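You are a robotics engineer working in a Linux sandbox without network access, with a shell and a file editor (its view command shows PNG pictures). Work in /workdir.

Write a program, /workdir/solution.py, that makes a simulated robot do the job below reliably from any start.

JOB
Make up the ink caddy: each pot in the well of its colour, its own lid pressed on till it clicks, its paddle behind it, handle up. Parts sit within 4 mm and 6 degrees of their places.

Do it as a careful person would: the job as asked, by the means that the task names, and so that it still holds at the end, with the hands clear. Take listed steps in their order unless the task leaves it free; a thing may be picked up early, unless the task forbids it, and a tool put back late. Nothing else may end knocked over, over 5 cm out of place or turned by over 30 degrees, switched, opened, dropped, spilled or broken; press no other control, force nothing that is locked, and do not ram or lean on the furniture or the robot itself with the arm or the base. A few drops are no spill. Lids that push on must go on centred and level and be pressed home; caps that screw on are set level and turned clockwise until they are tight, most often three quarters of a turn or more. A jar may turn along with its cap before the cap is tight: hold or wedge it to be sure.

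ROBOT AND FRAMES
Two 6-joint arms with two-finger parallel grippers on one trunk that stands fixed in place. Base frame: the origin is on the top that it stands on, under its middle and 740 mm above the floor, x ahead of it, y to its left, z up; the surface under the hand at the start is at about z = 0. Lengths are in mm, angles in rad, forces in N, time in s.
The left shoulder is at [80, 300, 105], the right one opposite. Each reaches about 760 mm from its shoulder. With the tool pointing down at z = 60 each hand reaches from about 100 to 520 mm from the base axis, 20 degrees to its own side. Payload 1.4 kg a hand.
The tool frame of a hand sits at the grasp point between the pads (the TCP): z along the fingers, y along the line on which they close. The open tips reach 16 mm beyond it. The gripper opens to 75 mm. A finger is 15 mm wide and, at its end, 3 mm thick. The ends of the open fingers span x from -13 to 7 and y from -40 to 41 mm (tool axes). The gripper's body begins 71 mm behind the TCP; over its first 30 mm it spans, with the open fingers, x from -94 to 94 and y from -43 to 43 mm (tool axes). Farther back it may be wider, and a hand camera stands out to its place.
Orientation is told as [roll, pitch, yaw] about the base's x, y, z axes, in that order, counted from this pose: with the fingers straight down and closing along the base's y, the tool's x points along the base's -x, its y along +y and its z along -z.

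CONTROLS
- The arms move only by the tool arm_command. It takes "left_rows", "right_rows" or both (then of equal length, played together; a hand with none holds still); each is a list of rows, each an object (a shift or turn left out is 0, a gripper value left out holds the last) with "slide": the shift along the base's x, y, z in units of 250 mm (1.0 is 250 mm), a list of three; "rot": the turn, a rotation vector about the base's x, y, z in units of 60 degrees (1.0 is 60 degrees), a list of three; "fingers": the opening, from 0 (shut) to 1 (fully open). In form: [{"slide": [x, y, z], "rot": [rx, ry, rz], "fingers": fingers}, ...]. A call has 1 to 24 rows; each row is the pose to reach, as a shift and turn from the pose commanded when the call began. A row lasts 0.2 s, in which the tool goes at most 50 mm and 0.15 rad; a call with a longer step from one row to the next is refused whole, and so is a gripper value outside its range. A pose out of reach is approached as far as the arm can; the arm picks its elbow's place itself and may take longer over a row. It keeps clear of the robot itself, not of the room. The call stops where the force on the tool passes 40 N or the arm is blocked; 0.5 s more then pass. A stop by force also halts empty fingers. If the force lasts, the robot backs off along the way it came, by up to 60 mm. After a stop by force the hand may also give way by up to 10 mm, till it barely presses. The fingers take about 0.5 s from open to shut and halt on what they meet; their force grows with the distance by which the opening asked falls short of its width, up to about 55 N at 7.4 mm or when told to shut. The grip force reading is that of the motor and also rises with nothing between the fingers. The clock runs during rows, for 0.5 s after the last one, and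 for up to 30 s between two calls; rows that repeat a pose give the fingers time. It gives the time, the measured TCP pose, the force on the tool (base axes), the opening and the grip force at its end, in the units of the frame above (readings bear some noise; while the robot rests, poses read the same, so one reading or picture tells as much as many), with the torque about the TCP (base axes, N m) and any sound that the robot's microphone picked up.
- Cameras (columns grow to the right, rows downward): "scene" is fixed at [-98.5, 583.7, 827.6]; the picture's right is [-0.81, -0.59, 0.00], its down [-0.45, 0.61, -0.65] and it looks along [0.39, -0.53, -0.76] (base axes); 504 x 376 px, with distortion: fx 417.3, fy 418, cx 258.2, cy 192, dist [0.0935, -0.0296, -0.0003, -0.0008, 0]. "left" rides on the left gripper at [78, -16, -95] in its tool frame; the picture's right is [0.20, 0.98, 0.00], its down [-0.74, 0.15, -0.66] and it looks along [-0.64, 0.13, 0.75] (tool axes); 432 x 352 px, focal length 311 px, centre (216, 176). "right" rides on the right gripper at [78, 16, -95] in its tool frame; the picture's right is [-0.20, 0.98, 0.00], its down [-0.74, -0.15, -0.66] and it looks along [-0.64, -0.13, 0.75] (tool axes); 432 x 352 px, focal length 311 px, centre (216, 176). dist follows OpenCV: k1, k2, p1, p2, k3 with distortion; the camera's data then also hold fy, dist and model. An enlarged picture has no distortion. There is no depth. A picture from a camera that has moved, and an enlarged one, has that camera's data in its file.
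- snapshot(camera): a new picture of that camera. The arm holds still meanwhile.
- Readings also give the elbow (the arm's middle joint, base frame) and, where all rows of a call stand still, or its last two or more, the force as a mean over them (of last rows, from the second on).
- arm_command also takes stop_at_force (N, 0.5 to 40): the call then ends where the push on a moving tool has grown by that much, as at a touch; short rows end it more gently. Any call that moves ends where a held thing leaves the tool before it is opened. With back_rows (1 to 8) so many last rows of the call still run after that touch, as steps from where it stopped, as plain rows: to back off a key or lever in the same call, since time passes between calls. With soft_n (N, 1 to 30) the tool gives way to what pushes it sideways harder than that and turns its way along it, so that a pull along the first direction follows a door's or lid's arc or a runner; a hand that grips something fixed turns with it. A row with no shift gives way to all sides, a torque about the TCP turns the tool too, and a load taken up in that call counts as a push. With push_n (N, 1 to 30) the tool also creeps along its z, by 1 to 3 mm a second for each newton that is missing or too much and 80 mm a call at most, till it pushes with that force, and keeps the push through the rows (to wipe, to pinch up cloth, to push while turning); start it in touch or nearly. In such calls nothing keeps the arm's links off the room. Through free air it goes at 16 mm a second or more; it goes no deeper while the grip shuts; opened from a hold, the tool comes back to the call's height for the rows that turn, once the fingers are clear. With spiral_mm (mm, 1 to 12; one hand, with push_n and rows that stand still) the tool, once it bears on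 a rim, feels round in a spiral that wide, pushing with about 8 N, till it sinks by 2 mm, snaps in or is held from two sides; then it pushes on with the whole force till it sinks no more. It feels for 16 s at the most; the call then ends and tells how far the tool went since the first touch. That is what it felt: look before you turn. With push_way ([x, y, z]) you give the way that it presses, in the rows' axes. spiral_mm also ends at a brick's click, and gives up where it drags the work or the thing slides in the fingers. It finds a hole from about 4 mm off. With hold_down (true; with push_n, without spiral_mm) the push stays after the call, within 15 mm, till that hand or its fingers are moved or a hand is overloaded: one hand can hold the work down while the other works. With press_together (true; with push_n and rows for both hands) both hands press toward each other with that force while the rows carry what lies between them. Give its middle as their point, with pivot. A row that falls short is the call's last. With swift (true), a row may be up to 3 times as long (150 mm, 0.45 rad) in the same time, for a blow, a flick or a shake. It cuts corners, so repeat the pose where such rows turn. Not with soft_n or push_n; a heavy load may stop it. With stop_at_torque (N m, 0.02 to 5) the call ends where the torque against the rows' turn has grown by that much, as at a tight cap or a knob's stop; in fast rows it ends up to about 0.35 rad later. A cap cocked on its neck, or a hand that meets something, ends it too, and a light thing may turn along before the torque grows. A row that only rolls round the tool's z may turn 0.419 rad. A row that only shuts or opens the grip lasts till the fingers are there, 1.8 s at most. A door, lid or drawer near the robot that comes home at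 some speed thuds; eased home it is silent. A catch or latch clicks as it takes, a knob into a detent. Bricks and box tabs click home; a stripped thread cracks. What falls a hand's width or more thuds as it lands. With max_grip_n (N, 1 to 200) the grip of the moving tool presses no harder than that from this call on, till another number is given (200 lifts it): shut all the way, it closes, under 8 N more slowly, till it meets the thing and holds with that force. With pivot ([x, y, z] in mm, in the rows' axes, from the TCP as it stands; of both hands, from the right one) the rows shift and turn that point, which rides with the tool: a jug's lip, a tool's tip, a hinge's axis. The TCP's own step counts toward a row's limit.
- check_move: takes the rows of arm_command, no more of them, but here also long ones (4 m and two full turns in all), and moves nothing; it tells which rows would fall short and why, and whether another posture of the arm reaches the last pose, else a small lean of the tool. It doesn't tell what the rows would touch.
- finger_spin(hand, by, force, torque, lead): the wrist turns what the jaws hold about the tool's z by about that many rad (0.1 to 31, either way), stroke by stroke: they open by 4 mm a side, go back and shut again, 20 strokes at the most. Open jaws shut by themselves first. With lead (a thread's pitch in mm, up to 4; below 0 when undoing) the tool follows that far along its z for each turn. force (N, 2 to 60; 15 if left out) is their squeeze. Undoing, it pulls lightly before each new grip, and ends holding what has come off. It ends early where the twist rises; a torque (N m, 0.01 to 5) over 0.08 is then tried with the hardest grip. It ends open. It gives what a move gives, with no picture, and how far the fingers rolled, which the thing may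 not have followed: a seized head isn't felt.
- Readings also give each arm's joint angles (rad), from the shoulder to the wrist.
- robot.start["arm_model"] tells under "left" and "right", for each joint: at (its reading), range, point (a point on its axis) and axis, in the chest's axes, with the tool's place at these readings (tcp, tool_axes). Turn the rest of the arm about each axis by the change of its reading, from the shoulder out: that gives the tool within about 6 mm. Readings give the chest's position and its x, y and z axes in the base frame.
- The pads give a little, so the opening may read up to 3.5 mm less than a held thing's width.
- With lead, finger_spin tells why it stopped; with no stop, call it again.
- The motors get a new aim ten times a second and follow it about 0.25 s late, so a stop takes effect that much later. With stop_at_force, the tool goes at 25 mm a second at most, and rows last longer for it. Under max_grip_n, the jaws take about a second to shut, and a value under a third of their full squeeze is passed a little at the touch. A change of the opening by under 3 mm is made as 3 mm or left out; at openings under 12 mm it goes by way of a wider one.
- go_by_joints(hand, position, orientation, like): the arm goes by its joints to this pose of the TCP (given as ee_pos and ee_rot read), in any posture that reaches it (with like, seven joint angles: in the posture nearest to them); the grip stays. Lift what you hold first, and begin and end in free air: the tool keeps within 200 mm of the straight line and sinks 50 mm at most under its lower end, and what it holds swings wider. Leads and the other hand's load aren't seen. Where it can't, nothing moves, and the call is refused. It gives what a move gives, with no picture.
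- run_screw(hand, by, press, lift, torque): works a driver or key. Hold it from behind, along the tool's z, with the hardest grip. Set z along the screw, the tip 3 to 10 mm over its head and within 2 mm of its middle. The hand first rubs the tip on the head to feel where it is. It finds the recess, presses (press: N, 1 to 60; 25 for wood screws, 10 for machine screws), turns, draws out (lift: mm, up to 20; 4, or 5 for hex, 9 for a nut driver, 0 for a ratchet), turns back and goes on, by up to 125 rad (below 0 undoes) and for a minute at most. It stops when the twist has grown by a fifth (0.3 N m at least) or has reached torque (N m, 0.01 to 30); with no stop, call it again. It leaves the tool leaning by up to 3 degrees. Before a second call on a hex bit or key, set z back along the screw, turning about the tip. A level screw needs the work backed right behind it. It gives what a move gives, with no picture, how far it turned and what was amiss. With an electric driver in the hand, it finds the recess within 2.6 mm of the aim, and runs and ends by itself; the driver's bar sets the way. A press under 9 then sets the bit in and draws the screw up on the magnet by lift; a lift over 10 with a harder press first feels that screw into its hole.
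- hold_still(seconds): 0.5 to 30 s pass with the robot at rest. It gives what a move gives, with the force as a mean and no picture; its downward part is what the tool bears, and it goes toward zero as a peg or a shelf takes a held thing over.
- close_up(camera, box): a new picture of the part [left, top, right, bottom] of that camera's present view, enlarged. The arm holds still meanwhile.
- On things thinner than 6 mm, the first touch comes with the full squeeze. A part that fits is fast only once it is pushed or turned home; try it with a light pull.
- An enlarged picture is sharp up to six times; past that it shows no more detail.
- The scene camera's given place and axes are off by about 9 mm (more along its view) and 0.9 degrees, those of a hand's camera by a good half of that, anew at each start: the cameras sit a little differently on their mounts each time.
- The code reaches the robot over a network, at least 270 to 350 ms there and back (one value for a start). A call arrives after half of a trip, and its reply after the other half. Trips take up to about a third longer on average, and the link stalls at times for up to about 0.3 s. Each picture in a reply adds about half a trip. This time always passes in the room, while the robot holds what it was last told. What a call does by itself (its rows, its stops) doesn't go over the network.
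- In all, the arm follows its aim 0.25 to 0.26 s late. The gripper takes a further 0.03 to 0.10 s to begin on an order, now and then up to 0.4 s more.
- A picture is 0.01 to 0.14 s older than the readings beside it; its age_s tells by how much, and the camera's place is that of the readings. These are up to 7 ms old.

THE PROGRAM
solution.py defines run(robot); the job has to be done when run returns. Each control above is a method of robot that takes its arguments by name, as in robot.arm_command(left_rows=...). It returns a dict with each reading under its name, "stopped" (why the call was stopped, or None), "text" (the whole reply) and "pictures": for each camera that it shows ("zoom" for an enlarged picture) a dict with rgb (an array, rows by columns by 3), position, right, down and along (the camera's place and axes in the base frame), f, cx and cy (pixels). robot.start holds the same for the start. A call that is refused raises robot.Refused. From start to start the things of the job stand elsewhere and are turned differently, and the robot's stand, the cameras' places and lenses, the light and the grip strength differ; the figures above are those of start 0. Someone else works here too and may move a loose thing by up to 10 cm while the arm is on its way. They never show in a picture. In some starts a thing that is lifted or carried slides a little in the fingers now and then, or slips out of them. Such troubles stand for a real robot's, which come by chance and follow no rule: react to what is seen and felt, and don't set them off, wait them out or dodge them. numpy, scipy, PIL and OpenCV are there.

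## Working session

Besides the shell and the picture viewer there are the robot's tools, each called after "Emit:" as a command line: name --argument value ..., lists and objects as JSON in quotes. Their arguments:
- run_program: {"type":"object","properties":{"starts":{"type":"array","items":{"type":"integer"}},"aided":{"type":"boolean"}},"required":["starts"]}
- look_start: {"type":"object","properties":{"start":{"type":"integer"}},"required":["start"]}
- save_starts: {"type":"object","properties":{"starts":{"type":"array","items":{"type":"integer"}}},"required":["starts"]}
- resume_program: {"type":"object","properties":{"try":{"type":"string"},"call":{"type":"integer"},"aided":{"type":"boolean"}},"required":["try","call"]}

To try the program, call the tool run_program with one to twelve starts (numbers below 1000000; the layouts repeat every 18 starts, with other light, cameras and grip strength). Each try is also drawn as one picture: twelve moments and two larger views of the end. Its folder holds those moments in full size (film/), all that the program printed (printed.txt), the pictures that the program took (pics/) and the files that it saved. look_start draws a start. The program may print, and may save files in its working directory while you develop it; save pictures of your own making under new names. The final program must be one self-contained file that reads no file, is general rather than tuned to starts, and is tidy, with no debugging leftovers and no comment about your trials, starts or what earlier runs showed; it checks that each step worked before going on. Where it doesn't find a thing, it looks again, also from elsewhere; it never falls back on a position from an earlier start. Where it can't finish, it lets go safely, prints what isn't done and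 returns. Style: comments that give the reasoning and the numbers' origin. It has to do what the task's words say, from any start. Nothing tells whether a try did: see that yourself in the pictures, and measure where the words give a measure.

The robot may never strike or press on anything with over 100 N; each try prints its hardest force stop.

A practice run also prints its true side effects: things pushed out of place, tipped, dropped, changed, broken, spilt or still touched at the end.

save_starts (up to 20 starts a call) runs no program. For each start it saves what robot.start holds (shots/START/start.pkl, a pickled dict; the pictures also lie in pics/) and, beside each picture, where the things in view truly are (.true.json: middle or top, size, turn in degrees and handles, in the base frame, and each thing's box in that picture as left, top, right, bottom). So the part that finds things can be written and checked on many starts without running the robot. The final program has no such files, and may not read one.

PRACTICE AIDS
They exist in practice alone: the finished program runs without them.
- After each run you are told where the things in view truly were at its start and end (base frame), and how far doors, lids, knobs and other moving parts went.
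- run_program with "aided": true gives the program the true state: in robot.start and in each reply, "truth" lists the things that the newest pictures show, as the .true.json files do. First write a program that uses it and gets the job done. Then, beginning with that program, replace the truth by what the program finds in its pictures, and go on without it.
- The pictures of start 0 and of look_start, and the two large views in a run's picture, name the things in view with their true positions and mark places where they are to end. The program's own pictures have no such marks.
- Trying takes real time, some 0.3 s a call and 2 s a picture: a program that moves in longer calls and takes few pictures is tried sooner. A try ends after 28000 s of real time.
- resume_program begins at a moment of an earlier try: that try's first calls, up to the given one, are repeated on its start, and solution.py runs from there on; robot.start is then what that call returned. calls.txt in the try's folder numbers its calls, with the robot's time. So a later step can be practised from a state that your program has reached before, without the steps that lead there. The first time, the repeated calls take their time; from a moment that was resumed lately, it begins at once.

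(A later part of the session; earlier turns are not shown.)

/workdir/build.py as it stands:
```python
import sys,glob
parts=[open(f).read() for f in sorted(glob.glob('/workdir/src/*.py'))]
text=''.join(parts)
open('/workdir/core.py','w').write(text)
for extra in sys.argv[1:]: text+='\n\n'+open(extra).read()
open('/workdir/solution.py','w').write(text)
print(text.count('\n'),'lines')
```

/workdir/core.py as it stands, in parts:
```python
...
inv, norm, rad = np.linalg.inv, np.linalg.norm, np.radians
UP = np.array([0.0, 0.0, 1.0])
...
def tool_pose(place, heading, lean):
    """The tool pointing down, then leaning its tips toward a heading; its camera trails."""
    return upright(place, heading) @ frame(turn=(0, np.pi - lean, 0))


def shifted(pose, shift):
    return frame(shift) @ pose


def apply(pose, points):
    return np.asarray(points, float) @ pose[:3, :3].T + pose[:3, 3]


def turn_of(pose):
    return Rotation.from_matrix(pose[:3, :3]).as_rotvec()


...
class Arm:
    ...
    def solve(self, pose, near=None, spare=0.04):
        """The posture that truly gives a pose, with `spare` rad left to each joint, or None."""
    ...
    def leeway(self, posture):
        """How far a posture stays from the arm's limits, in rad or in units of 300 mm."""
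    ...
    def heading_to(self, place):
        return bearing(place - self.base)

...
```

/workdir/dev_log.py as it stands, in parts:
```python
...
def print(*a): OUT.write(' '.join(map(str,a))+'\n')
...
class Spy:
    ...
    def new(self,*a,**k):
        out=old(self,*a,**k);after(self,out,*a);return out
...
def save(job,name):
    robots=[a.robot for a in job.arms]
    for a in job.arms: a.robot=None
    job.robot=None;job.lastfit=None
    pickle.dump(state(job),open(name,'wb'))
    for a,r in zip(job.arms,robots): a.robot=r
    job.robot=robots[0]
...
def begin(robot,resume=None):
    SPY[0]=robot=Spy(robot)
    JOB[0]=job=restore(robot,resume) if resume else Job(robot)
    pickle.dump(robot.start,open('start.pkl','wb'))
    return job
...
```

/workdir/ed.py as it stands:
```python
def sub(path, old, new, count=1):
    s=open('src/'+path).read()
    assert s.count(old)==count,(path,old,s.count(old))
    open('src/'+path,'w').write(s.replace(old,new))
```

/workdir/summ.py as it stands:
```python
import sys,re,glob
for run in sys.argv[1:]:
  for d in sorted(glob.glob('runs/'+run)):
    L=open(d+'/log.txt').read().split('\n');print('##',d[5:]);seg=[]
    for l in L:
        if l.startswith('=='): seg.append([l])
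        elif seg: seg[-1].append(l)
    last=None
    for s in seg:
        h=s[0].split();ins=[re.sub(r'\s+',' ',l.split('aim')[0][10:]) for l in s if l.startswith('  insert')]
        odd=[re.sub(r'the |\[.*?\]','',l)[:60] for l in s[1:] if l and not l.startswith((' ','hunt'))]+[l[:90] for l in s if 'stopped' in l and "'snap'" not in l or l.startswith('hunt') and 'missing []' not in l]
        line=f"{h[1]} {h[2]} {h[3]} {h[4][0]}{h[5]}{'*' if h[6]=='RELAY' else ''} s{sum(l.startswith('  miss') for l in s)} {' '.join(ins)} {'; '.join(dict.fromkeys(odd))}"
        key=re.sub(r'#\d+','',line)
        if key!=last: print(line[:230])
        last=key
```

Emit:
run_program --starts '[77,82,90,91,92,93,94,96,97,98]'

```text
start 77: the program ran to its end; ended at 1360 s after 654 calls; force stops 0; side effects: none; picture: runs/035_start77/film.png
truly, at the start (base frame, mm): ink caddy middle [349.0, 4.0, 25.0], turned -87.0 degrees; blue ink pot middle [395.0, 319.0, 35.0], turned -93.0 degrees; blue ink paddle middle [402.0, -378.0, 59.0], turned -92.0 degrees; yellow ink pot middle [278.0, 371.0, 35.0], turned -93.0 degrees; yellow ink paddle middle [408.0, -240.0, 59.0], turned -92.0 degrees; red ink pot middle [384.0, 395.0, 35.0], turned -93.0 degrees; red ink paddle middle [404.0, -332.0, 59.0], turned -92.0 degrees; white ink pot middle [360.0, 225.0, 35.0], turned 160.0 degrees; white ink paddle middle [401.0, -424.0, 59.0], turned -92.0 degrees; black ink pot middle [289.0, 278.0, 35.0], turned 172.0 degrees; black ink paddle middle [406.0, -286.0, 59.0], turned -92.0 degrees; blue pot lid middle [320.0, -406.0, 16.0], turned -92.0 degrees; yellow pot lid middle [326.0, -250.0, 16.0], turned -92.0 degrees; red pot lid middle [245.0, -285.0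, 16.0], turned -92.0 degrees; white pot lid middle [323.0, -328.0, 16.0], turned -92.0 degrees; black pot lid middle [241.0, -365.0, 16.0], turned -92.0 degrees
truly, at the end (base frame, mm): ink caddy middle [349.0, 4.0, 25.0], turned -87.0 degrees; blue ink pot middle [326.0, 132.0, 40.0], turned -170.0 degrees; blue ink paddle middle [388.0, 136.0, 64.0], turned -87.0 degrees; yellow ink pot middle [331.0, 68.0, 40.0], turned 177.0 degrees; yellow ink paddle middle [392.0, 71.0, 64.0], turned -87.0 degrees; red ink pot middle [334.0, 4.0, 40.0], turned 172.0 degrees; red ink paddle middle [396.0, 8.0, 64.0], turned -87.0 degrees; white ink pot middle [338.0, -62.0, 40.0], turned 100.0 degrees; white ink paddle middle [399.0, -57.0, 64.0], turned -87.0 degrees; black ink paddle middle [404.0, -122.0, 64.0], turned -87.0 degrees; blue pot lid middle [326.0, 132.0, 62.0], turned 111.0 degrees; yellow pot lid middle [331.0, 68.0, 62.0], turned -97.0 degrees; red pot lid middle [334.0, 4.0, 62.0], turned -64.0 degrees; white pot lid middle [338.0, -62.0, 62.0], turned 67.0 degrees; black pot lid middle [341.0, -125.0, 62.0], turned 33.0 degrees; pot board middle [320.0, 323.0, 5.0], turned -93.0 degrees

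start 82: the program ran to its end; ended at 1580 s after 721 calls; force stops 0; side effects: none; picture: runs/035_start82/film.png
truly, at the start (base frame, mm): ink caddy middle [344.0, -41.0, 25.0], turned -97.0 degrees; blue ink pot middle [409.0, 295.0, 35.0], turned -99.0 degrees; blue ink paddle middle [396.0, -420.0, 59.0], turned -82.0 degrees; yellow ink pot middle [298.0, 359.0, 35.0], turned -99.0 degrees; yellow ink paddle middle [376.0, -283.0, 59.0], turned -82.0 degrees; red ink pot middle [392.0, 377.0, 35.0], turned -81.0 degrees; red ink paddle middle [389.0, -374.0, 59.0], turned -82.0 degrees; white ink pot middle [382.0, 224.0, 35.0], turned -99.0 degrees; white ink paddle middle [402.0, -465.0, 59.0], turned -82.0 degrees; black ink pot middle [283.0, 270.0, 35.0], turned -99.0 degrees; black ink paddle middle [383.0, -329.0, 59.0], turned -82.0 degrees; blue pot lid middle [333.0, -469.0, 16.0], turned -117.0 degrees; yellow pot lid middle [310.0, -290.0, 16.0], turned -117.0 degrees; red pot lid middle [228.0, -347.0, 16.0], turned 27.0 degrees; white pot lid middle [309.0, -386.0, 16.0], turned -82.0 degrees; black pot lid middle [235.0, -437.0, 16.0], turned -82.0 degrees
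truly, at the end (base frame, mm): ink caddy middle [344.0, -41.0, 25.0], turned -97.0 degrees; blue ink pot middle [344.0, 89.0, 40.0], turned 177.0 degrees; blue ink paddle middle [407.0, 80.0, 64.0], turned -97.0 degrees; yellow ink pot middle [337.0, 25.0, 40.0], turned 161.0 degrees; yellow ink paddle middle [400.0, 17.0, 64.0], turned -98.0 degrees; red ink pot middle [330.0, -39.0, 40.0], turned -174.0 degrees; red ink paddle middle [391.0, -47.0, 64.0], turned -98.0 degrees; white ink pot middle [321.0, -102.0, 40.0], turned 172.0 degrees; white ink paddle middle [382.0, -110.0, 64.0], turned -97.0 degrees; black ink pot middle [75.0, -45.0, 26.0], turned 178.0 degrees; black ink paddle middle [374.0, -173.0, 64.0], turned -97.0 degrees; blue pot lid middle [344.0, 89.0, 62.0], turned 35.0 degrees; yellow pot lid middle [337.0, 25.0, 62.0], turned -60.0 degrees; red pot lid middle [330.0, -39.0, 62.0], turned 157.0 degrees; white pot lid middle [321.0, -102.0, 62.0], turned 54.0 degrees; black pot lid middle [235.0, -436.0, 16.0], turned -82.0 degrees

start 90: the program ran to its end; ended at 1282 s after 602 calls; force stops 0; side effects: none; picture: runs/035_start90/film.png
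truly, at the start (base frame, mm): ink caddy middle [354.0, -8.0, 25.0], turned -99.0 degrees; blue ink pot middle [398.0, 354.0, 35.0], turned -106.0 degrees; blue ink paddle middle [412.0, -365.0, 59.0], turned -90.0 degrees; yellow ink pot middle [295.0, 430.0, 35.0], turned -106.0 degrees; yellow ink paddle middle [412.0, -227.0, 59.0], turned -90.0 degrees; red ink pot middle [404.0, 430.0, 35.0], turned -106.0 degrees; red ink paddle middle [412.0, -320.0, 59.0], turned -90.0 degrees; white ink pot middle [363.0, 286.0, 35.0], turned -106.0 degrees; white ink paddle middle [412.0, -411.0, 59.0], turned -90.0 degrees; black ink pot middle [270.0, 344.0, 35.0], turned -106.0 degrees; black ink paddle middle [412.0, -272.0, 59.0], turned -90.0 degrees; blue pot lid middle [331.0, -397.0, 16.0], turned -90.0 degrees; yellow pot lid middle [331.0, -241.0, 16.0], turned -90.0 degrees; red pot lid middle [239.0, -286.0, 16.0], turned -63.0 degrees; white pot lid middle [331.0, -319.0, 16.0], turned -90.0 degrees; black pot lid middle [251.0, -359.0, 16.0], turned -90.0 degrees
truly, at the end (base frame, mm): ink caddy middle [291.0, 63.0, 25.0], turned -101.0 degrees; blue ink pot middle [301.0, 190.0, 40.0], turned -78.0 degrees; blue ink paddle middle [362.0, 180.0, 64.0], turned -101.0 degrees; yellow ink pot middle [289.0, 129.0, 40.0], turned 137.0 degrees; yellow ink paddle middle [349.0, 116.0, 64.0], turned -101.0 degrees; red ink pot middle [276.0, 65.0, 40.0], turned 145.0 degrees; red ink paddle middle [337.0, 53.0, 64.0], turned -101.0 degrees; white ink pot middle [263.0, 3.0, 40.0], turned 172.0 degrees; white ink paddle middle [328.0, -10.0, 64.0], turned -101.0 degrees; black ink pot middle [251.0, -59.0, 40.0], turned 179.0 degrees; black ink paddle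 middle [313.0, -71.0, 64.0], turned -101.0 degrees; blue pot lid middle [301.0, 190.0, 62.0], turned -4.0 degrees; yellow pot lid middle [289.0, 129.0, 62.0], turned -109.0 degrees; red pot lid middle [276.0, 65.0, 62.0], turned 44.0 degrees; white pot lid middle [263.0, 3.0, 62.0], turned 52.0 degrees; black pot lid middle [251.0, -59.0, 62.0], turned 13.0 degrees

start 91: the program ran to its end; ended at 1306 s after 617 calls; force stops 0; side effects: none; picture: runs/035_start91/film.png
truly, at the start (base frame, mm): ink caddy middle [308.0, -19.0, 25.0], turned -90.0 degrees; blue ink pot middle [383.0, 342.0, 35.0], turned -73.0 degrees; blue ink paddle middle [412.0, -366.0, 59.0], turned -90.0 degrees; yellow ink pot middle [234.0, 358.0, 35.0], turned 33.0 degrees; yellow ink paddle middle [412.0, -228.0, 59.0], turned -90.0 degrees; red ink pot middle [336.0, 408.0, 35.0], turned -46.0 degrees; red ink paddle middle [411.0, -320.0, 59.0], turned -90.0 degrees; white ink pot middle [391.0, 266.0, 35.0], turned -73.0 degrees; white ink paddle middle [412.0, -412.0, 59.0], turned -90.0 degrees; black ink pot middle [281.0, 264.0, 35.0], turned -73.0 degrees; black ink paddle middle [411.0, -273.0, 59.0], turned -90.0 degrees; blue pot lid middle [330.0, -398.0, 16.0], turned -90.0 degrees; yellow pot lid middle [330.0, -242.0, 16.0], turned -90.0 degrees; red pot lid middle [250.0, -280.0, 16.0], turned -90.0 degrees; white pot lid middle [330.0, -320.0, 16.0], turned -90.0 degrees; black pot lid middle [241.0, -379.0, 16.0], turned -23.0 degrees
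truly, at the end (base frame, mm): ink caddy middle [308.0, -19.0, 25.0], turned -90.0 degrees; blue ink pot middle [294.0, 110.0, 40.0], turned -158.0 degrees; blue ink paddle middle [355.0, 108.0, 64.0], turned -90.0 degrees; yellow ink pot middle [293.0, 47.0, 40.0], turned -29.0 degrees; red ink pot middle [294.0, -18.0, 40.0], turned -149.0 degrees; red ink paddle middle [356.0, -18.0, 64.0], turned -89.0 degrees; white ink pot middle [292.0, -82.0, 40.0], turned -144.0 degrees; white ink paddle middle [355.0, -82.0, 64.0], turned -90.0 degrees; black ink pot middle [293.0, -147.0, 40.0], turned -174.0 degrees; black ink paddle middle [355.0, -146.0, 64.0], turned -90.0 degrees; blue pot lid middle [294.0, 110.0, 62.0], turned 45.0 degrees; yellow pot lid middle [293.0, 47.0, 62.0], turned -114.0 degrees; red pot lid middle [294.0, -18.0, 62.0], turned 8.0 degrees; white pot lid middle [292.0, -82.0, 62.0], turned 60.0 degrees; black pot lid middle [293.0, -147.0, 62.0], turned 109.0 degrees; pot board middle [311.0, 320.0, 5.0], turned -73.0 degrees

start 92: the program ran to its end; ended at 1263 s after 582 calls; force stops 0; side effects: none; picture: runs/035_start92/film.png
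truly, at the start (base frame, mm): ink caddy middle [309.0, -51.0, 25.0], turned -99.0 degrees; blue ink pot middle [366.0, 298.0, 35.0], turned -89.0 degrees; blue ink paddle middle [361.0, -416.0, 59.0], turned -90.0 degrees; yellow ink pot middle [245.0, 342.0, 35.0], turned -89.0 degrees; yellow ink paddle middle [361.0, -278.0, 59.0], turned -90.0 degrees; red ink pot middle [358.0, 385.0, 35.0], turned 88.0 degrees; red ink paddle middle [361.0, -370.0, 59.0], turned -90.0 degrees; white ink pot middle [352.0, 223.0, 35.0], turned -89.0 degrees; white ink paddle middle [361.0, -462.0, 59.0], turned -90.0 degrees; black ink pot middle [247.0, 252.0, 35.0], turned -89.0 degrees; black ink paddle middle [361.0, -324.0, 59.0], turned -90.0 degrees; blue pot lid middle [280.0, -448.0, 16.0], turned -90.0 degrees; yellow pot lid middle [280.0, -292.0, 16.0], turned -90.0 degrees; red pot lid middle [200.0, -330.0, 16.0], turned -90.0 degrees; white pot lid middle [280.0, -370.0, 16.0], turned -90.0 degrees; black pot lid middle [200.0, -410.0, 16.0], turned -90.0 degrees
truly, at the end (base frame, mm): ink caddy middle [309.0, -51.0, 25.0], turned -99.0 degrees; blue ink pot middle [314.0, 77.0, 40.0], turned 179.0 degrees; blue ink paddle middle [376.0, 67.0, 64.0], turned -99.0 degrees; yellow ink pot middle [304.0, 16.0, 40.0], turned -154.0 degrees; yellow ink paddle middle [366.0, 4.0, 64.0], turned -99.0 degrees; red ink pot middle [292.0, -49.0, 40.0], turned -17.0 degrees; red ink paddle middle [356.0, -58.0, 64.0], turned -100.0 degrees; white ink pot middle [283.0, -111.0, 40.0], turned -157.0 degrees; white ink paddle middle [345.0, -121.0, 64.0], turned -99.0 degrees; black ink pot middle [272.0, -175.0, 40.0], turned -151.0 degrees; black ink paddle middle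 [335.0, -183.0, 64.0], turned -99.0 degrees; blue pot lid middle [314.0, 77.0, 62.0], turned 39.0 degrees; yellow pot lid middle [304.0, 16.0, 62.0], turned -121.0 degrees; red pot lid middle [292.0, -49.0, 62.0], turned 37.0 degrees; white pot lid middle [283.0, -111.0, 62.0], turned 56.0 degrees; black pot lid middle [272.0, -175.0, 62.0], turned 55.0 degrees

start 93: the program ran to its end; ended at 1432 s after 675 calls; force stops 0; side effects: none; picture: runs/035_start93/film.png
truly, at the start (base frame, mm): ink caddy middle [369.0, 6.0, 25.0], turned -92.0 degrees; blue ink pot middle [405.0, 357.0, 35.0], turned -90.0 degrees; blue ink paddle middle [392.0, -366.0, 59.0], turned -95.0 degrees; yellow ink pot middle [285.0, 403.0, 35.0], turned -90.0 degrees; yellow ink paddle middle [405.0, -229.0, 59.0], turned -95.0 degrees; red ink pot middle [391.0, 432.0, 35.0], turned -90.0 degrees; red ink paddle middle [395.0, -321.0, 59.0], turned -95.0 degrees; white ink pot middle [389.0, 282.0, 35.0], turned -90.0 degrees; white ink paddle middle [388.0, -412.0, 59.0], turned -95.0 degrees; black ink pot middle [285.0, 313.0, 35.0], turned -90.0 degrees; black ink paddle middle [401.0, -274.0, 59.0], turned -95.0 degrees; blue pot lid middle [308.0, -390.0, 16.0], turned -95.0 degrees; yellow pot lid middle [322.0, -235.0, 16.0], turned -95.0 degrees; red pot lid middle [239.0, -265.0, 16.0], turned -95.0 degrees; white pot lid middle [315.0, -313.0, 16.0], turned -95.0 degrees; black pot lid middle [232.0, -345.0, 16.0], turned -95.0 degrees
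truly, at the end (base frame, mm): ink caddy middle [369.0, 6.0, 25.0], turned -92.0 degrees; blue ink pot middle [359.0, 136.0, 40.0], turned -179.0 degrees; blue ink paddle middle [421.0, 133.0, 64.0], turned -92.0 degrees; yellow ink pot middle [358.0, 72.0, 40.0], turned 168.0 degrees; yellow ink paddle middle [420.0, 69.0, 64.0], turned -92.0 degrees; red ink pot middle [355.0, 7.0, 40.0], turned 163.0 degrees; red ink paddle middle [417.0, 5.0, 64.0], turned -92.0 degrees; white ink pot middle [351.0, -57.0, 40.0], turned -169.0 degrees; white ink paddle middle [414.0, -61.0, 64.0], turned -93.0 degrees; black ink pot middle [350.0, -122.0, 40.0], turned 172.0 degrees; black ink paddle middle [411.0, -123.0, 64.0], turned -92.0 degrees; blue pot lid middle [359.0, 136.0, 62.0], turned 71.0 degrees; yellow pot lid middle [358.0, 72.0, 62.0], turned -116.0 degrees; red pot lid middle [355.0, 7.0, 62.0], turned 1.0 degrees; white pot lid middle [351.0, -57.0, 62.0], turned -112.0 degrees; black pot lid middle [350.0, -122.0, 62.0], turned 23.0 degrees

start 94: the program ran to its end; ended at 1401 s after 670 calls; force stops 0; side effects: none; picture: runs/035_start94/film.png
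truly, at the start (base frame, mm): ink caddy middle [372.0, -2.0, 25.0], turned 85.0 degrees; blue ink pot middle [379.0, 324.0, 35.0], turned -114.0 degrees; blue ink paddle middle [396.0, -379.0, 59.0], turned -94.0 degrees; yellow ink pot middle [287.0, 413.0, 35.0], turned -114.0 degrees; yellow ink paddle middle [405.0, -241.0, 59.0], turned -94.0 degrees; red ink pot middle [395.0, 398.0, 35.0], turned -114.0 degrees; red ink paddle middle [398.0, -333.0, 59.0], turned -94.0 degrees; white ink pot middle [334.0, 261.0, 35.0], turned -114.0 degrees; white ink paddle middle [393.0, -424.0, 59.0], turned -94.0 degrees; black ink pot middle [251.0, 331.0, 35.0], turned -114.0 degrees; black ink paddle middle [402.0, -287.0, 59.0], turned -94.0 degrees; blue pot lid middle [313.0, -405.0, 16.0], turned -94.0 degrees; yellow pot lid middle [323.0, -250.0, 16.0], turned -94.0 degrees; red pot lid middle [238.0, -294.0, 16.0], turned -97.0 degrees; white pot lid middle [318.0, -327.0, 16.0], turned -94.0 degrees; black pot lid middle [232.0, -374.0, 16.0], turned 134.0 degrees
truly, at the end (base frame, mm): ink caddy middle [372.0, -2.0, 25.0], turned 85.0 degrees; blue ink pot middle [376.0, -130.0, 40.0], turned 161.0 degrees; blue ink paddle middle [313.0, -124.0, 64.0], turned -95.0 degrees; yellow ink pot middle [381.0, -68.0, 40.0], turned 119.0 degrees; yellow ink paddle middle [319.0, -61.0, 64.0], turned -95.0 degrees; red ink pot middle [388.0, -2.0, 40.0], turned 159.0 degrees; red ink paddle middle [323.0, 3.0, 64.0], turned -95.0 degrees; white ink pot middle [393.0, 61.0, 40.0], turned 169.0 degrees; white ink paddle middle [331.0, 67.0, 64.0], turned -96.0 degrees; black ink pot middle [399.0, 126.0, 40.0], turned -180.0 degrees; black ink paddle middle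 [333.0, 130.0, 64.0], turned -95.0 degrees; blue pot lid middle [376.0, -130.0, 62.0], turned 39.0 degrees; yellow pot lid middle [381.0, -68.0, 62.0], turned -107.0 degrees; red pot lid middle [388.0, -2.0, 62.0], turned 15.0 degrees; white pot lid middle [393.0, 61.0, 62.0], turned 76.0 degrees; black pot lid middle [399.0, 126.0, 62.0], turned -80.0 degrees

start 96: the program ran to its end; ended at 2095 s after 906 calls; force stops 0; side effects: none; picture: runs/035_start96/film.png
truly, at the start (base frame, mm): ink caddy middle [325.0, -46.0, 25.0], turned -77.0 degrees; blue ink pot middle [396.0, 281.0, 35.0], turned -96.0 degrees; blue ink paddle middle [398.0, -416.0, 59.0], turned -90.0 degrees; yellow ink paddle middle [397.0, -278.0, 59.0], turned -90.0 degrees; red ink pot middle [389.0, 357.0, 35.0], turned -96.0 degrees; red ink paddle middle [398.0, -370.0, 59.0], turned -90.0 degrees; white ink pot middle [373.0, 208.0, 35.0], turned -96.0 degrees; white ink paddle middle [398.0, -462.0, 59.0], turned -90.0 degrees; black ink pot middle [271.0, 249.0, 35.0], turned -96.0 degrees; black ink paddle middle [396.0, -324.0, 59.0], turned -90.0 degrees; blue pot lid middle [317.0, -449.0, 16.0], turned -90.0 degrees; yellow pot lid middle [326.0, -288.0, 16.0], turned -25.0 degrees; red pot lid middle [236.0, -331.0, 16.0], turned -90.0 degrees; white pot lid middle [316.0, -371.0, 16.0], turned -90.0 degrees; black pot lid middle [236.0, -411.0, 16.0], turned -90.0 degrees; pot board middle [321.0, 289.0, 5.0], turned -96.0 degrees
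truly, at the end (base frame, mm): ink caddy middle [325.0, -46.0, 25.0], turned -77.0 degrees; blue ink pot middle [280.0, 74.0, 40.0], turned -160.0 degrees; blue ink paddle middle [340.0, 90.0, 64.0], turned -76.0 degrees; yellow ink pot middle [296.0, 12.0, 40.0], turned -169.0 degrees; yellow ink paddle middle [356.0, 26.0, 64.0], turned -76.0 degrees; red ink pot middle [310.0, -49.0, 40.0], turned -171.0 degrees; red ink paddle middle [374.0, -33.0, 64.0], turned -77.0 degrees; white ink pot middle [325.0, -113.0, 40.0], turned 160.0 degrees; white ink paddle middle [386.0, -98.0, 64.0], turned -76.0 degrees; black ink pot middle [154.0, -58.0, 23.0], turned -104.0 degrees; black ink paddle middle [400.0, -159.0, 64.0], turned -76.0 degrees; blue pot lid middle [280.0, 74.0, 62.0], turned 44.0 degrees; yellow pot lid middle [296.0, 12.0, 62.0], turned -42.0 degrees; red pot lid middle [310.0, -49.0, 62.0], turned 49.0 degrees; white pot lid middle [325.0, -113.0, 62.0], turned 74.0 degrees; black pot lid middle [236.0, -411.0, 16.0], turned -90.0 degrees

start 97: the program ran to its end; ended at 1517 s after 726 calls; force stops 0; side effects: none; picture: runs/035_start97/film.png
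truly, at the start (base frame, mm): ink caddy middle [366.0, -37.0, 25.0], turned -95.0 degrees; blue ink pot middle [403.0, 308.0, 35.0], turned -104.0 degrees; blue ink paddle middle [385.0, -435.0, 59.0], turned -91.0 degrees; yellow ink pot middle [298.0, 381.0, 35.0], turned -104.0 degrees; yellow ink paddle middle [387.0, -297.0, 59.0], turned -91.0 degrees; red ink pot middle [407.0, 384.0, 35.0], turned -104.0 degrees; red ink paddle middle [385.0, -389.0, 59.0], turned -91.0 degrees; white ink pot middle [370.0, 239.0, 35.0], turned -104.0 degrees; white ink paddle middle [384.0, -481.0, 59.0], turned -91.0 degrees; black ink pot middle [268.0, 309.0, 35.0], turned -85.0 degrees; black ink paddle middle [386.0, -343.0, 59.0], turned -91.0 degrees; blue pot lid middle [303.0, -466.0, 16.0], turned -91.0 degrees; yellow pot lid middle [305.0, -310.0, 16.0], turned -91.0 degrees; red pot lid middle [225.0, -347.0, 16.0], turned -91.0 degrees; white pot lid middle [304.0, -388.0, 16.0], turned -91.0 degrees; black pot lid middle [223.0, -427.0, 16.0], turned -91.0 degrees
truly, at the end (base frame, mm): ink caddy middle [366.0, -37.0, 25.0], turned -95.0 degrees; blue ink pot middle [361.0, 93.0, 40.0], turned 172.0 degrees; blue ink paddle middle [428.0, 87.0, 64.0], turned -95.0 degrees; yellow ink pot middle [357.0, 28.0, 40.0], turned 156.0 degrees; yellow ink paddle middle [418.0, 23.0, 64.0], turned -95.0 degrees; red ink pot middle [351.0, -35.0, 40.0], turned 165.0 degrees; red ink paddle middle [416.0, -42.0, 64.0], turned -95.0 degrees; white ink paddle middle [407.0, -104.0, 64.0], turned -95.0 degrees; black ink paddle middle [402.0, -168.0, 64.0], turned -95.0 degrees; blue pot lid middle [361.0, 93.0, 62.0], turned 68.0 degrees; yellow pot lid middle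 [357.0, 28.0, 62.0], turned -99.0 degrees; red pot lid middle [351.0, -35.0, 62.0], turned 38.0 degrees; white pot lid middle [345.0, -100.0, 62.0], turned 55.0 degrees; lid board middle [299.0, -388.0, 19.0], turned -91.0 degrees; pot board middle [331.0, 326.0, 5.0], turned -104.0 degrees; folded teal t-shirt middle [155.0, -779.0, 52.0], turned -90.0 degrees

start 98: the program ran to its end; ended at 1298 s after 627 calls; force stops 0; side effects: none; picture: runs/035_start98/film.png
truly, at the start (base frame, mm): ink caddy middle [328.0, 3.0, 25.0], turned -85.0 degrees; blue ink pot middle [384.0, 331.0, 35.0], turned -171.0 degrees; blue ink paddle middle [382.0, -402.0, 59.0], turned -91.0 degrees; yellow ink pot middle [282.0, 359.0, 35.0], turned -88.0 degrees; yellow ink paddle middle [384.0, -264.0, 59.0], turned -91.0 degrees; red ink pot middle [386.0, 393.0, 35.0], turned -88.0 degrees; red ink paddle middle [383.0, -356.0, 59.0], turned -91.0 degrees; white ink pot middle [391.0, 243.0, 35.0], turned -88.0 degrees; white ink paddle middle [381.0, -448.0, 59.0], turned -91.0 degrees; black ink pot middle [285.0, 269.0, 35.0], turned -88.0 degrees; black ink paddle middle [384.0, -310.0, 59.0], turned -91.0 degrees; blue pot lid middle [300.0, -433.0, 16.0], turned -91.0 degrees; yellow pot lid middle [304.0, -277.0, 16.0], turned -91.0 degrees; red pot lid middle [209.0, -316.0, 16.0], turned -118.0 degrees; white pot lid middle [302.0, -355.0, 16.0], turned -91.0 degrees; black pot lid middle [221.0, -393.0, 16.0], turned -91.0 degrees
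truly, at the end (base frame, mm): ink caddy middle [329.0, 3.0, 25.0], turned -85.0 degrees; blue ink pot middle [303.0, 130.0, 40.0], turned 110.0 degrees; blue ink paddle middle [364.0, 134.0, 64.0], turned -85.0 degrees; yellow ink pot middle [308.0, 66.0, 40.0], turned -174.0 degrees; yellow ink paddle middle [370.0, 71.0, 64.0], turned -85.0 degrees; red ink pot middle [314.0, 2.0, 40.0], turned 148.0 degrees; red ink paddle middle [376.0, 8.0, 64.0], turned -85.0 degrees; white ink pot middle [319.0, -62.0, 40.0], turned -151.0 degrees; white ink paddle middle [382.0, -57.0, 64.0], turned -84.0 degrees; black ink pot middle [325.0, -127.0, 40.0], turned 133.0 degrees; black ink paddle middle [387.0, -120.0, 64.0], turned -84.0 degrees; blue pot lid middle [303.0, 130.0, 62.0], turned 124.0 degrees; yellow pot lid middle [308.0, 66.0, 62.0], turned -91.0 degrees; red pot lid middle [314.0, 2.0, 62.0], turned 9.0 degrees; white pot lid middle [319.0, -62.0, 62.0], turned 65.0 degrees; black pot lid middle [325.0, -127.0, 62.0], turned 42.0 degrees
```

```bash
cd /workdir; for s in 77 82 90 91 92 93 94 96 97 98; do echo "$s: $(tail -2 runs/035_start$s/log.txt | head -1 | cut -c1-150)"; done; python3 summ.py '035_start82' '035_start96' | cut -c1-210 | grep -i "black\|##"
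```

```text
77: the caddy is made up
82: not done: black pot, black lid
90: the caddy is made up
91: the caddy is made up
92: the caddy is made up
93: the caddy is made up
94: the caddy is made up
96: not done: black pot, black lid
97: the caddy is made up
98: the caddy is made up
## 035_start82
black pot #60 l10* s0  black pot has slipped out of left hand;   #72 stopped stopped in row 6 (left hand): the held thing left the tool; the commanded po;   #72 text ['stopped in row 6 (left hand): the held thi
black pot #74 l14* s3 96 True [0.5 0.8 1.6]  
black pot #101 r10 s0  black pot isn't seen where it was; arms can't take black pot to its place
black paddle #616 r10 s5 658 True [ 2.4 0.7 -3. ]  arms can't take black pot to its place
yellow paddle #673 l22 s3 703 True [0.4 0.3 0.2]  not done: black pot, black lid; END 721
## 035_start96
black pot #64 l10* s2 83 True [-0.3 0.2 1. ]  
black pot #88 r10 s0  black pot has slipped out of right hand; right hand can't get at toppled black pot;   #100 stopped stopped in row 7 (right hand): the held thing left the tool; the commanded ;   #100 text 
black paddle #519 r10 s2 540 True [ 3.1 0.5 -2.5]  black pot isn't found; right hand can't get at toppled black pot; not done: black pot, black lid; END 906; hunt # 715 missing ['black pot'] ['blue lid [273.2  
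```

```bash
cd /workdir; grep -A45 "== black pot" runs/035_start82/log.txt | cut -c1-150 | head -50
```

```text
== black pot #60 left 10 RELAY [150.   0.   0.]
  settle #67 [ 1.2 -0.   1.3]
  grip #70 0.0 -> 43.8 51.0 at [296.3 270.8  50.3]
  #72 stopped stopped in row 6 (left hand): the held thing left the tool; the commanded pose is now the measured one {'stopped in row 6 (left hand)': 
  #72 text ['stopped in row 6 (left hand): the held thing left the tool; the commanded pose is now the measured one']
  held #72 [-1.  -0.6 -3.2] F [ 0.7  0.2 -1. ] lean 11.0 yaw -6.0
the black pot has slipped out of the left hand
hunt # 74 missing [] ['black pot [292.3 270.2   7.8] 9']
== black pot #74 left 14 RELAY [150.   0.   0.]
  settle #80 [-0.2  0.2 -0.2]
  grip #82 0.0 -> 44.1 51.6 at [290.8 268.1  50.5]
  load #86 [89 0.73 r0.83 v0.80] in hand [ 7.2  0.4 43. ] [138.5  42.3  78.6] tilt [0.3 0.8] yaw -73.3
  miss [-11.5  42.3  78.6] 
  settle #92 [ 0.2 -0.9  0.7]
  load #93 [89 0.74 r0.71 v0.80] in hand [ 7.3  0.5 42.9] [150.3  -0.7  10.7] tilt [0.1 0.8] yaw -73.4
  miss [ 0.3 -0.7 10.7] 
  settle #94 [-0.5  0.3  0.2]
  load #95 [86 0.70 r0.71 v0.80] in hand [ 7.4  0.5 42.9] [149.5   0.4  10.2] tilt [0.2 0.9] yaw -73.3
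  miss [-0.5  0.4 10.2] 
  insert #96 True [0.5 0.8 1.6] aim [-0.3 -0.5 -4.9] F [-0.7 -0.5  5.8]
  grip #98 55.0 -> 54.8 0.0 at [148.7   2.   49.2]
hunt # 101 missing [] ['black pot [151.7   4.2   1.6] 0']
== black pot #101 right 10 direct [ 325.6 -163.4   14. ]
  locate #108 black pot False [14 0.16 r0.35 v0.57] 
the black pot isn't seen where it was
hunt # 110 missing [] ['black pot [ 91.4 -38.4   2.5] 0']
the arms can't take the black pot to its place
== white pot #110 left 10 RELAY [190.   0.   0.]
  settle #119 [-0.3 -0.6  2.2]
  grip #121 0.0 -> 43.8 51.2 at [392.5 225.2  50.1]
  load #125 [58 0.64 r0.29 v0.76] in hand [ 5.3  0.3 43.2] [173.1  40.8  77.6] tilt [0.5 0. ] yaw -66.4
  miss [-16.9  40.8  77.6] 
  settle #131 [ 0.1 -0.2  0.2]
  load #132 [67 0.75 r0.17 v0.75] in hand [ 5.3  0.3 43. ] [190.1  -0.2  10.4] tilt [-0.2 -0.7] yaw -66.6
  miss [ 0.1 -0.2 10.4] 
  insert #133 True [-0.2  1.2  1.3] aim [ 0.  -0.9 -4.6] F [ 0.6 -1.8  4.5]
  grip #135 55.0 -> 54.8 0.1 at [189.8   2.1  47.3]
hunt # 138 missing [] ['white pot [190.4   2.8  -0.3] 0']
== white pot #138 right 10 direct [334.  -99.9  14. ]
  settle #146 [-0.9  0.4 -2.1]
  grip #148 0.0 -> 43.8 50.5 at [188.7   6.7  43.6]
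  load #152 [61 0.67 r0.65 v0.77] in hand [ 5.3  0.1 47.3] [ 296.9 -124.    70.5] tilt [-0.1 -2.8] yaw 36.4
  caddy True [344 0.95 r1.00 v0.61] [357.6 -39.2  -0.7] tilt [-0.1 -0.1] yaw -97.6
  miss [-37.4 -23.4  57.2] 
  settle #158 [-1.5 -0.5  0.2]
  load #159 [66 0.72 r0.67 v0.79] in hand [ 5.5  0.2 47.1] [ 332.6 -101.1   43.7] tilt [ 0.6 -1.4] yaw 36.4
  caddy True [285 0.90 r1.00 v0.53] [357.8 -38.6  -0.3] tilt [ 0.  -0.1] yaw -97.7
  miss [-1.8 -1.1 29.9] 
  settle #164 [-0.6  0.8  0.8]
  load #165 [62 0.67 r0.65 v0.79] in hand [ 5.5  0.2 47.1] [333.8 -99.3  44.6] tilt [ 0.1 -1.5] yaw 36.3
```

```bash
cd /workdir; ls runs/035_start82/film | tail -4; python3 - <<'E'
from PIL import Image
import glob
ims=[]
for s in (82,96):
    f=sorted(glob.glob(f'runs/035_start{s}/film/*'))
    for x in f[-2:]: ims.append(Image.open(x).convert('RGB').resize((760,570)))
o=Image.new('RGB',(1520,1140))
for i,m in enumerate(ims): o.paste(m,(760*(i%2),570*(i//2)))
o.save('pics/m.png')
E
grep -A16 "== black pot #88" runs/035_start96/log.txt | cut -c1-150; grep -ln "mast" *.py | head; grep -l check_move *.py
```

```text
08_976s.png
09_1143s.png
10_1407s.png
11_1580s.png
== black pot #88 right 10 direct [ 334.8 -167.7   14. ]
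  grip #97 0.0 -> 43.7 56.0 at [151.1   2.5  41.5]
  #100 stopped stopped in row 7 (right hand): the held thing left the tool; the commanded pose is now the measured one {'stopped in row 7 (right hand)
  #100 text ['stopped in row 7 (right hand): the held thing left the tool; the commanded pose is now the measured one']
  held #100 [-69.9  93.3   0.3] F [-0.6  0.4  0.8] lean 10.0 yaw 51.0
the black pot has slipped out of the right hand
  locate #102 black pot False [29 0.21 r0.19 v0.92] 
  toppled #102 toppled black pot [150.6 -51.8   1. ] tilt [ 0. -0.] yaw 166.3 0.0 [88 0.93 r0.45 v0.90]
hunt # 102 missing [] []
the right hand can't get at the toppled black pot
  locate #104 black pot False [19 0.12 r0.03 v1.00] 
  toppled #104 toppled black pot [151.6 -49.1  -0. ] tilt [-0.   0.2] yaw 166.3 0.0 [52 0.49 r0.67 v1.00]
hunt # 104 missing [] []
the right hand can't get at the toppled black pot
  locate #106 black pot False [42 0.28 r0.17 v1.00] 
  toppled #106 toppled black pot [152.7 -50.1   0.2] tilt [0.  0.2] yaw 166.1 0.0 [99 0.92 r0.69 v1.00]
hunt # 106 missing [] []
core.py
e33.py
solution.py
dev3.py
```

View /workdir/pics/m.png

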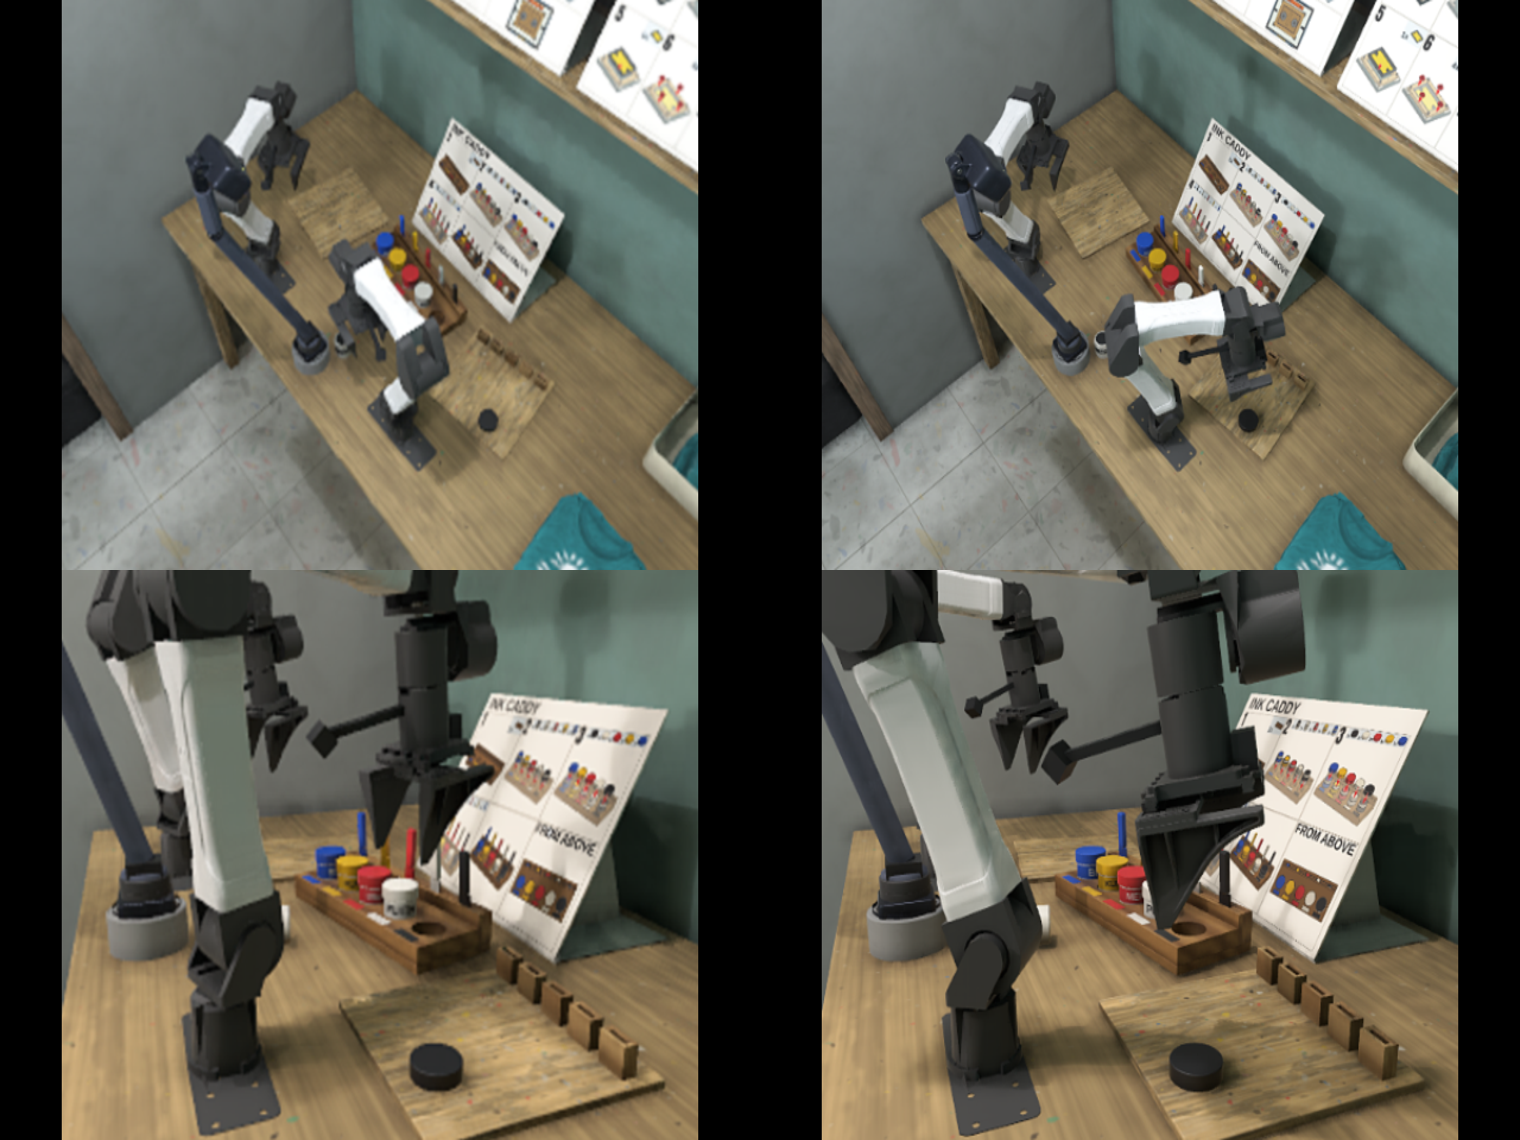

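```bash
cd /workdir; cat dev3.py | head -40; cat e33.py | grep -n -B3 -A3 mast | head -30; cat > dev8.py <<'E'

def run(robot):
    job=begin(robot);arm=job.right
    for spot in ((75,-45),(90,0),(60,-70),(110,-20),(40,-90)):
      for z in (45,):
        for lean in (10,30,45):
          out=[]
          for turn in (-60,-30,0,30,60,90):
            h=arm.heading_to(np.array([*spot,0]))+rad(turn)
            goal=tool_pose((*spot,z),h,rad(lean));mid=tool_pose((200,-150,160),h,rad(lean))
            post=arm.solve(goal,spare=-9)
            rows=[{"slide":((p[:3,3]-arm.command[:3,3])/250).tolist(),"rot":(turn_of(p@inv(arm.command))/rad(60)).tolist(),"fingers":0.8} for p in (mid,shifted(goal,80*UP),goal)]
            r=robot.check_move(right_rows=rows)
            hand=apply(goal,list(itertools.product(np.linspace(-95,95,9),(-43,0,43),[-70])))
            print(spot,lean,turn,'lee',None if post is None else round(arm.leeway(post),2),'gap',norm(hand[:,:2],axis=1).min().round(),'|',r['text'].replace('\n',' ')[:260])
E
python3 build.py dev_log.py dev8.py
```

```text
def run(robot):
    job=begin(robot);a=job.right;out=[]
    for x in job.arms: x.move([x.leaning(shifted(x.pose,30*UP))])
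    job.park(job.left);job.park(a)
    for bear,turns in ((0,(0,30,60,-60)),(50,(0,-40,40)),(-50,(0,40))):
      for turn in turns:
        for lean in (0,10,20,30):
          for z in (25,55,100,150):
            P=[tool_pose(a.base+r*level(rad(bear))+z*UP,rad(bear+turn),rad(lean)) for r in range(300,60,-10)]
            rows=[{"slide": ((p[:3, 3] - a.command[:3, 3]) / 250).tolist(),"rot": (turn_of(p @ inv(a.command)) / rad(60)).tolist()} for p in P]
            try: t=robot.check_move(right_rows=rows)['text']
            except robot.Refused as e: t='REFUSED '+str(e)
            out.append((bear,turn,lean,z,t))
    pickle.dump(out,open('probe.pkl','wb'))
21-open('src/e_cell.py','w').write(s)
22-sub('d_arm.py','''        camera, wrist = apply(self.forward(posture), [(78, 0, -95), (0, 0, -100)]) - self.foot
23-        gap = min(norm(wrist[:2]) - 110, norm(camera[:2]) - np.interp(camera[2], (125, 215), (95, 0)))
24:''','''        # The hand has to stay 70 mm from the mast that stands at the origin.
25-        pose = self.forward(posture)
26-        camera, wrist = apply(pose, [(78, 0, -95), (0, 0, -100)]) - self.foot
27-        hand = apply(pose, list(itertools.product((-95, 0, 95), (-43, 0, 43), [-70])))
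1801 lines
```

Emit:
run_program --starts '[0]'

```text
start 0: the program ran to its end; ended at 30 s after 90 calls; force stops 0; side effects: none; picture: runs/036_start0/film.png
truly, at the start (base frame, mm): ink caddy middle [354.0, -8.0, 25.0], turned -99.0 degrees; blue ink pot middle [398.0, 354.0, 35.0], turned -106.0 degrees; blue ink paddle middle [412.0, -366.0, 59.0], turned -90.0 degrees; yellow ink pot middle [295.0, 430.0, 35.0], turned -106.0 degrees; yellow ink paddle middle [411.0, -228.0, 59.0], turned -90.0 degrees; red ink pot middle [404.0, 430.0, 35.0], turned -106.0 degrees; red ink paddle middle [411.0, -319.0, 59.0], turned -90.0 degrees; white ink pot middle [363.0, 286.0, 35.0], turned -106.0 degrees; white ink paddle middle [412.0, -412.0, 59.0], turned -90.0 degrees; black ink pot middle [270.0, 344.0, 35.0], turned -106.0 degrees; black ink paddle middle [411.0, -274.0, 59.0], turned -90.0 degrees; blue pot lid middle [330.0, -398.0, 16.0], turned -90.0 degrees; yellow pot lid middle [330.0, -242.0, 16.0], turned -90.0 degrees; red pot lid middle [238.0, -287.0, 16.0], turned -63.0 degrees; white pot lid middle [330.0, -320.0, 16.0], turned -90.0 degrees; black pot lid middle [250.0, -360.0, 16.0], turned -90.0 degrees
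truly, at the end (base frame, mm): ink caddy middle [354.0, -8.0, 25.0], turned -99.0 degrees; blue ink pot middle [398.0, 354.0, 35.0], turned -106.0 degrees; blue ink paddle middle [412.0, -366.0, 59.0], turned -90.0 degrees; yellow ink pot middle [295.0, 430.0, 35.0], turned -106.0 degrees; yellow ink paddle middle [411.0, -228.0, 59.0], turned -90.0 degrees; red ink pot middle [404.0, 430.0, 35.0], turned -106.0 degrees; red ink paddle middle [411.0, -320.0, 59.0], turned -90.0 degrees; white ink pot middle [363.0, 286.0, 35.0], turned -106.0 degrees; white ink paddle middle [412.0, -412.0, 59.0], turned -90.0 degrees; black ink pot middle [270.0, 344.0, 35.0], turned -106.0 degrees; black ink paddle middle [411.0, -273.0, 59.0], turned -90.0 degrees; blue pot lid middle [330.0, -398.0, 16.0], turned -90.0 degrees; yellow pot lid middle [330.0, -242.0, 16.0], turned -90.0 degrees; red pot lid middle [238.0, -287.0, 16.0], turned -63.0 degrees; white pot lid middle [330.0, -320.0, 16.0], turned -90.0 degrees; black pot lid middle [250.0, -360.0, 16.0], turned -90.0 degrees
```

```bash
cd /workdir; head -3 runs/036_start0/log.txt | cut -c1-330; cut -d'|' -f2 runs/036_start0/log.txt | sed 's/[0-9.]\+/N/g' | sort | uniq -c | sort -rn | cut -c1-260 | head
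```

```text
(75, -45) 10 -60 lee -0.08 gap 33.0 | right hand would fall short: row 3 (row 3: the arm would meet the robot's body; short by 20.0 mm and 0.0 rad; no clear posture reaches the last pose from here)
(75, -45) 10 -30 lee -0.09 gap 45.0 | right hand would fall short: row 3 (row 3: the arm would meet the robot's body; short by 22.0 mm and 0.0 rad; no clear posture reaches the last pose from here)
(75, -45) 10 0 lee -0.05 gap 35.0 | right hand would fall short: row 3 (row 3: the arm would meet the robot's body; short by 23.0 mm and 0.0 rad; no clear posture reaches the last pose from here; it does with the tool turned by [0.035, 0.506, 0.087] rad about the base axes)
     25  every row is in reach
     14  right hand would fall short: row N, N (row N: joint N at its end (N is at the shoulder); short by N mm and N rad; another posture of the arm reaches the last pose)
     12  right hand would fall short: row N (row N: the arm would meet the robot's body; short by N mm and N rad; no clear posture reaches the last pose from here; it does with the tool turned by [-N, N, N] rad about the base axes)
     12  right hand would fall short: row N (row N: the arm would meet the robot's body; short by N mm and N rad; no clear posture reaches the last pose from here)
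      9  right hand would fall short: row N (row N: the arm would meet the robot's body; short by N mm and N rad; no clear posture reaches the last pose from here; it does with the tool turned by [N, N, N] rad about the base axes)
      4  right hand would fall short: row N (row N: joint N at its end (N is at the shoulder); short by N mm and N rad; another posture of the arm reaches the last pose)
      3  right hand would fall short: row N, N, N (row N: joint N at its end (N is at the shoulder); short by N mm and N rad; no clear posture reaches the last pose from here; it does with the tool turned by [N, N, -N] rad about the base axes)
      2  right hand would fall short: row N, N, N (row N: joint N, N at its end (N is at the shoulder); short by N mm and N rad; no clear posture reaches the last pose from here; it does with the tool turned by [N, N, -N] rad about the base axes)
      1  right hand would fall short: row N, N, N (row N: joint N at its end (N is at the shoulder); short by N mm and N rad; no clear posture reaches the last pose from here; it does with the tool turned by [N, N, N] rad about the base axes)
      1  right hand would fall short: row N, N (row N: the arm would meet the robot's body; short by N mm and N rad; no clear posture reaches the last pose from here; it does with the tool turned by [N, N, N] rad about the base axes)
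```

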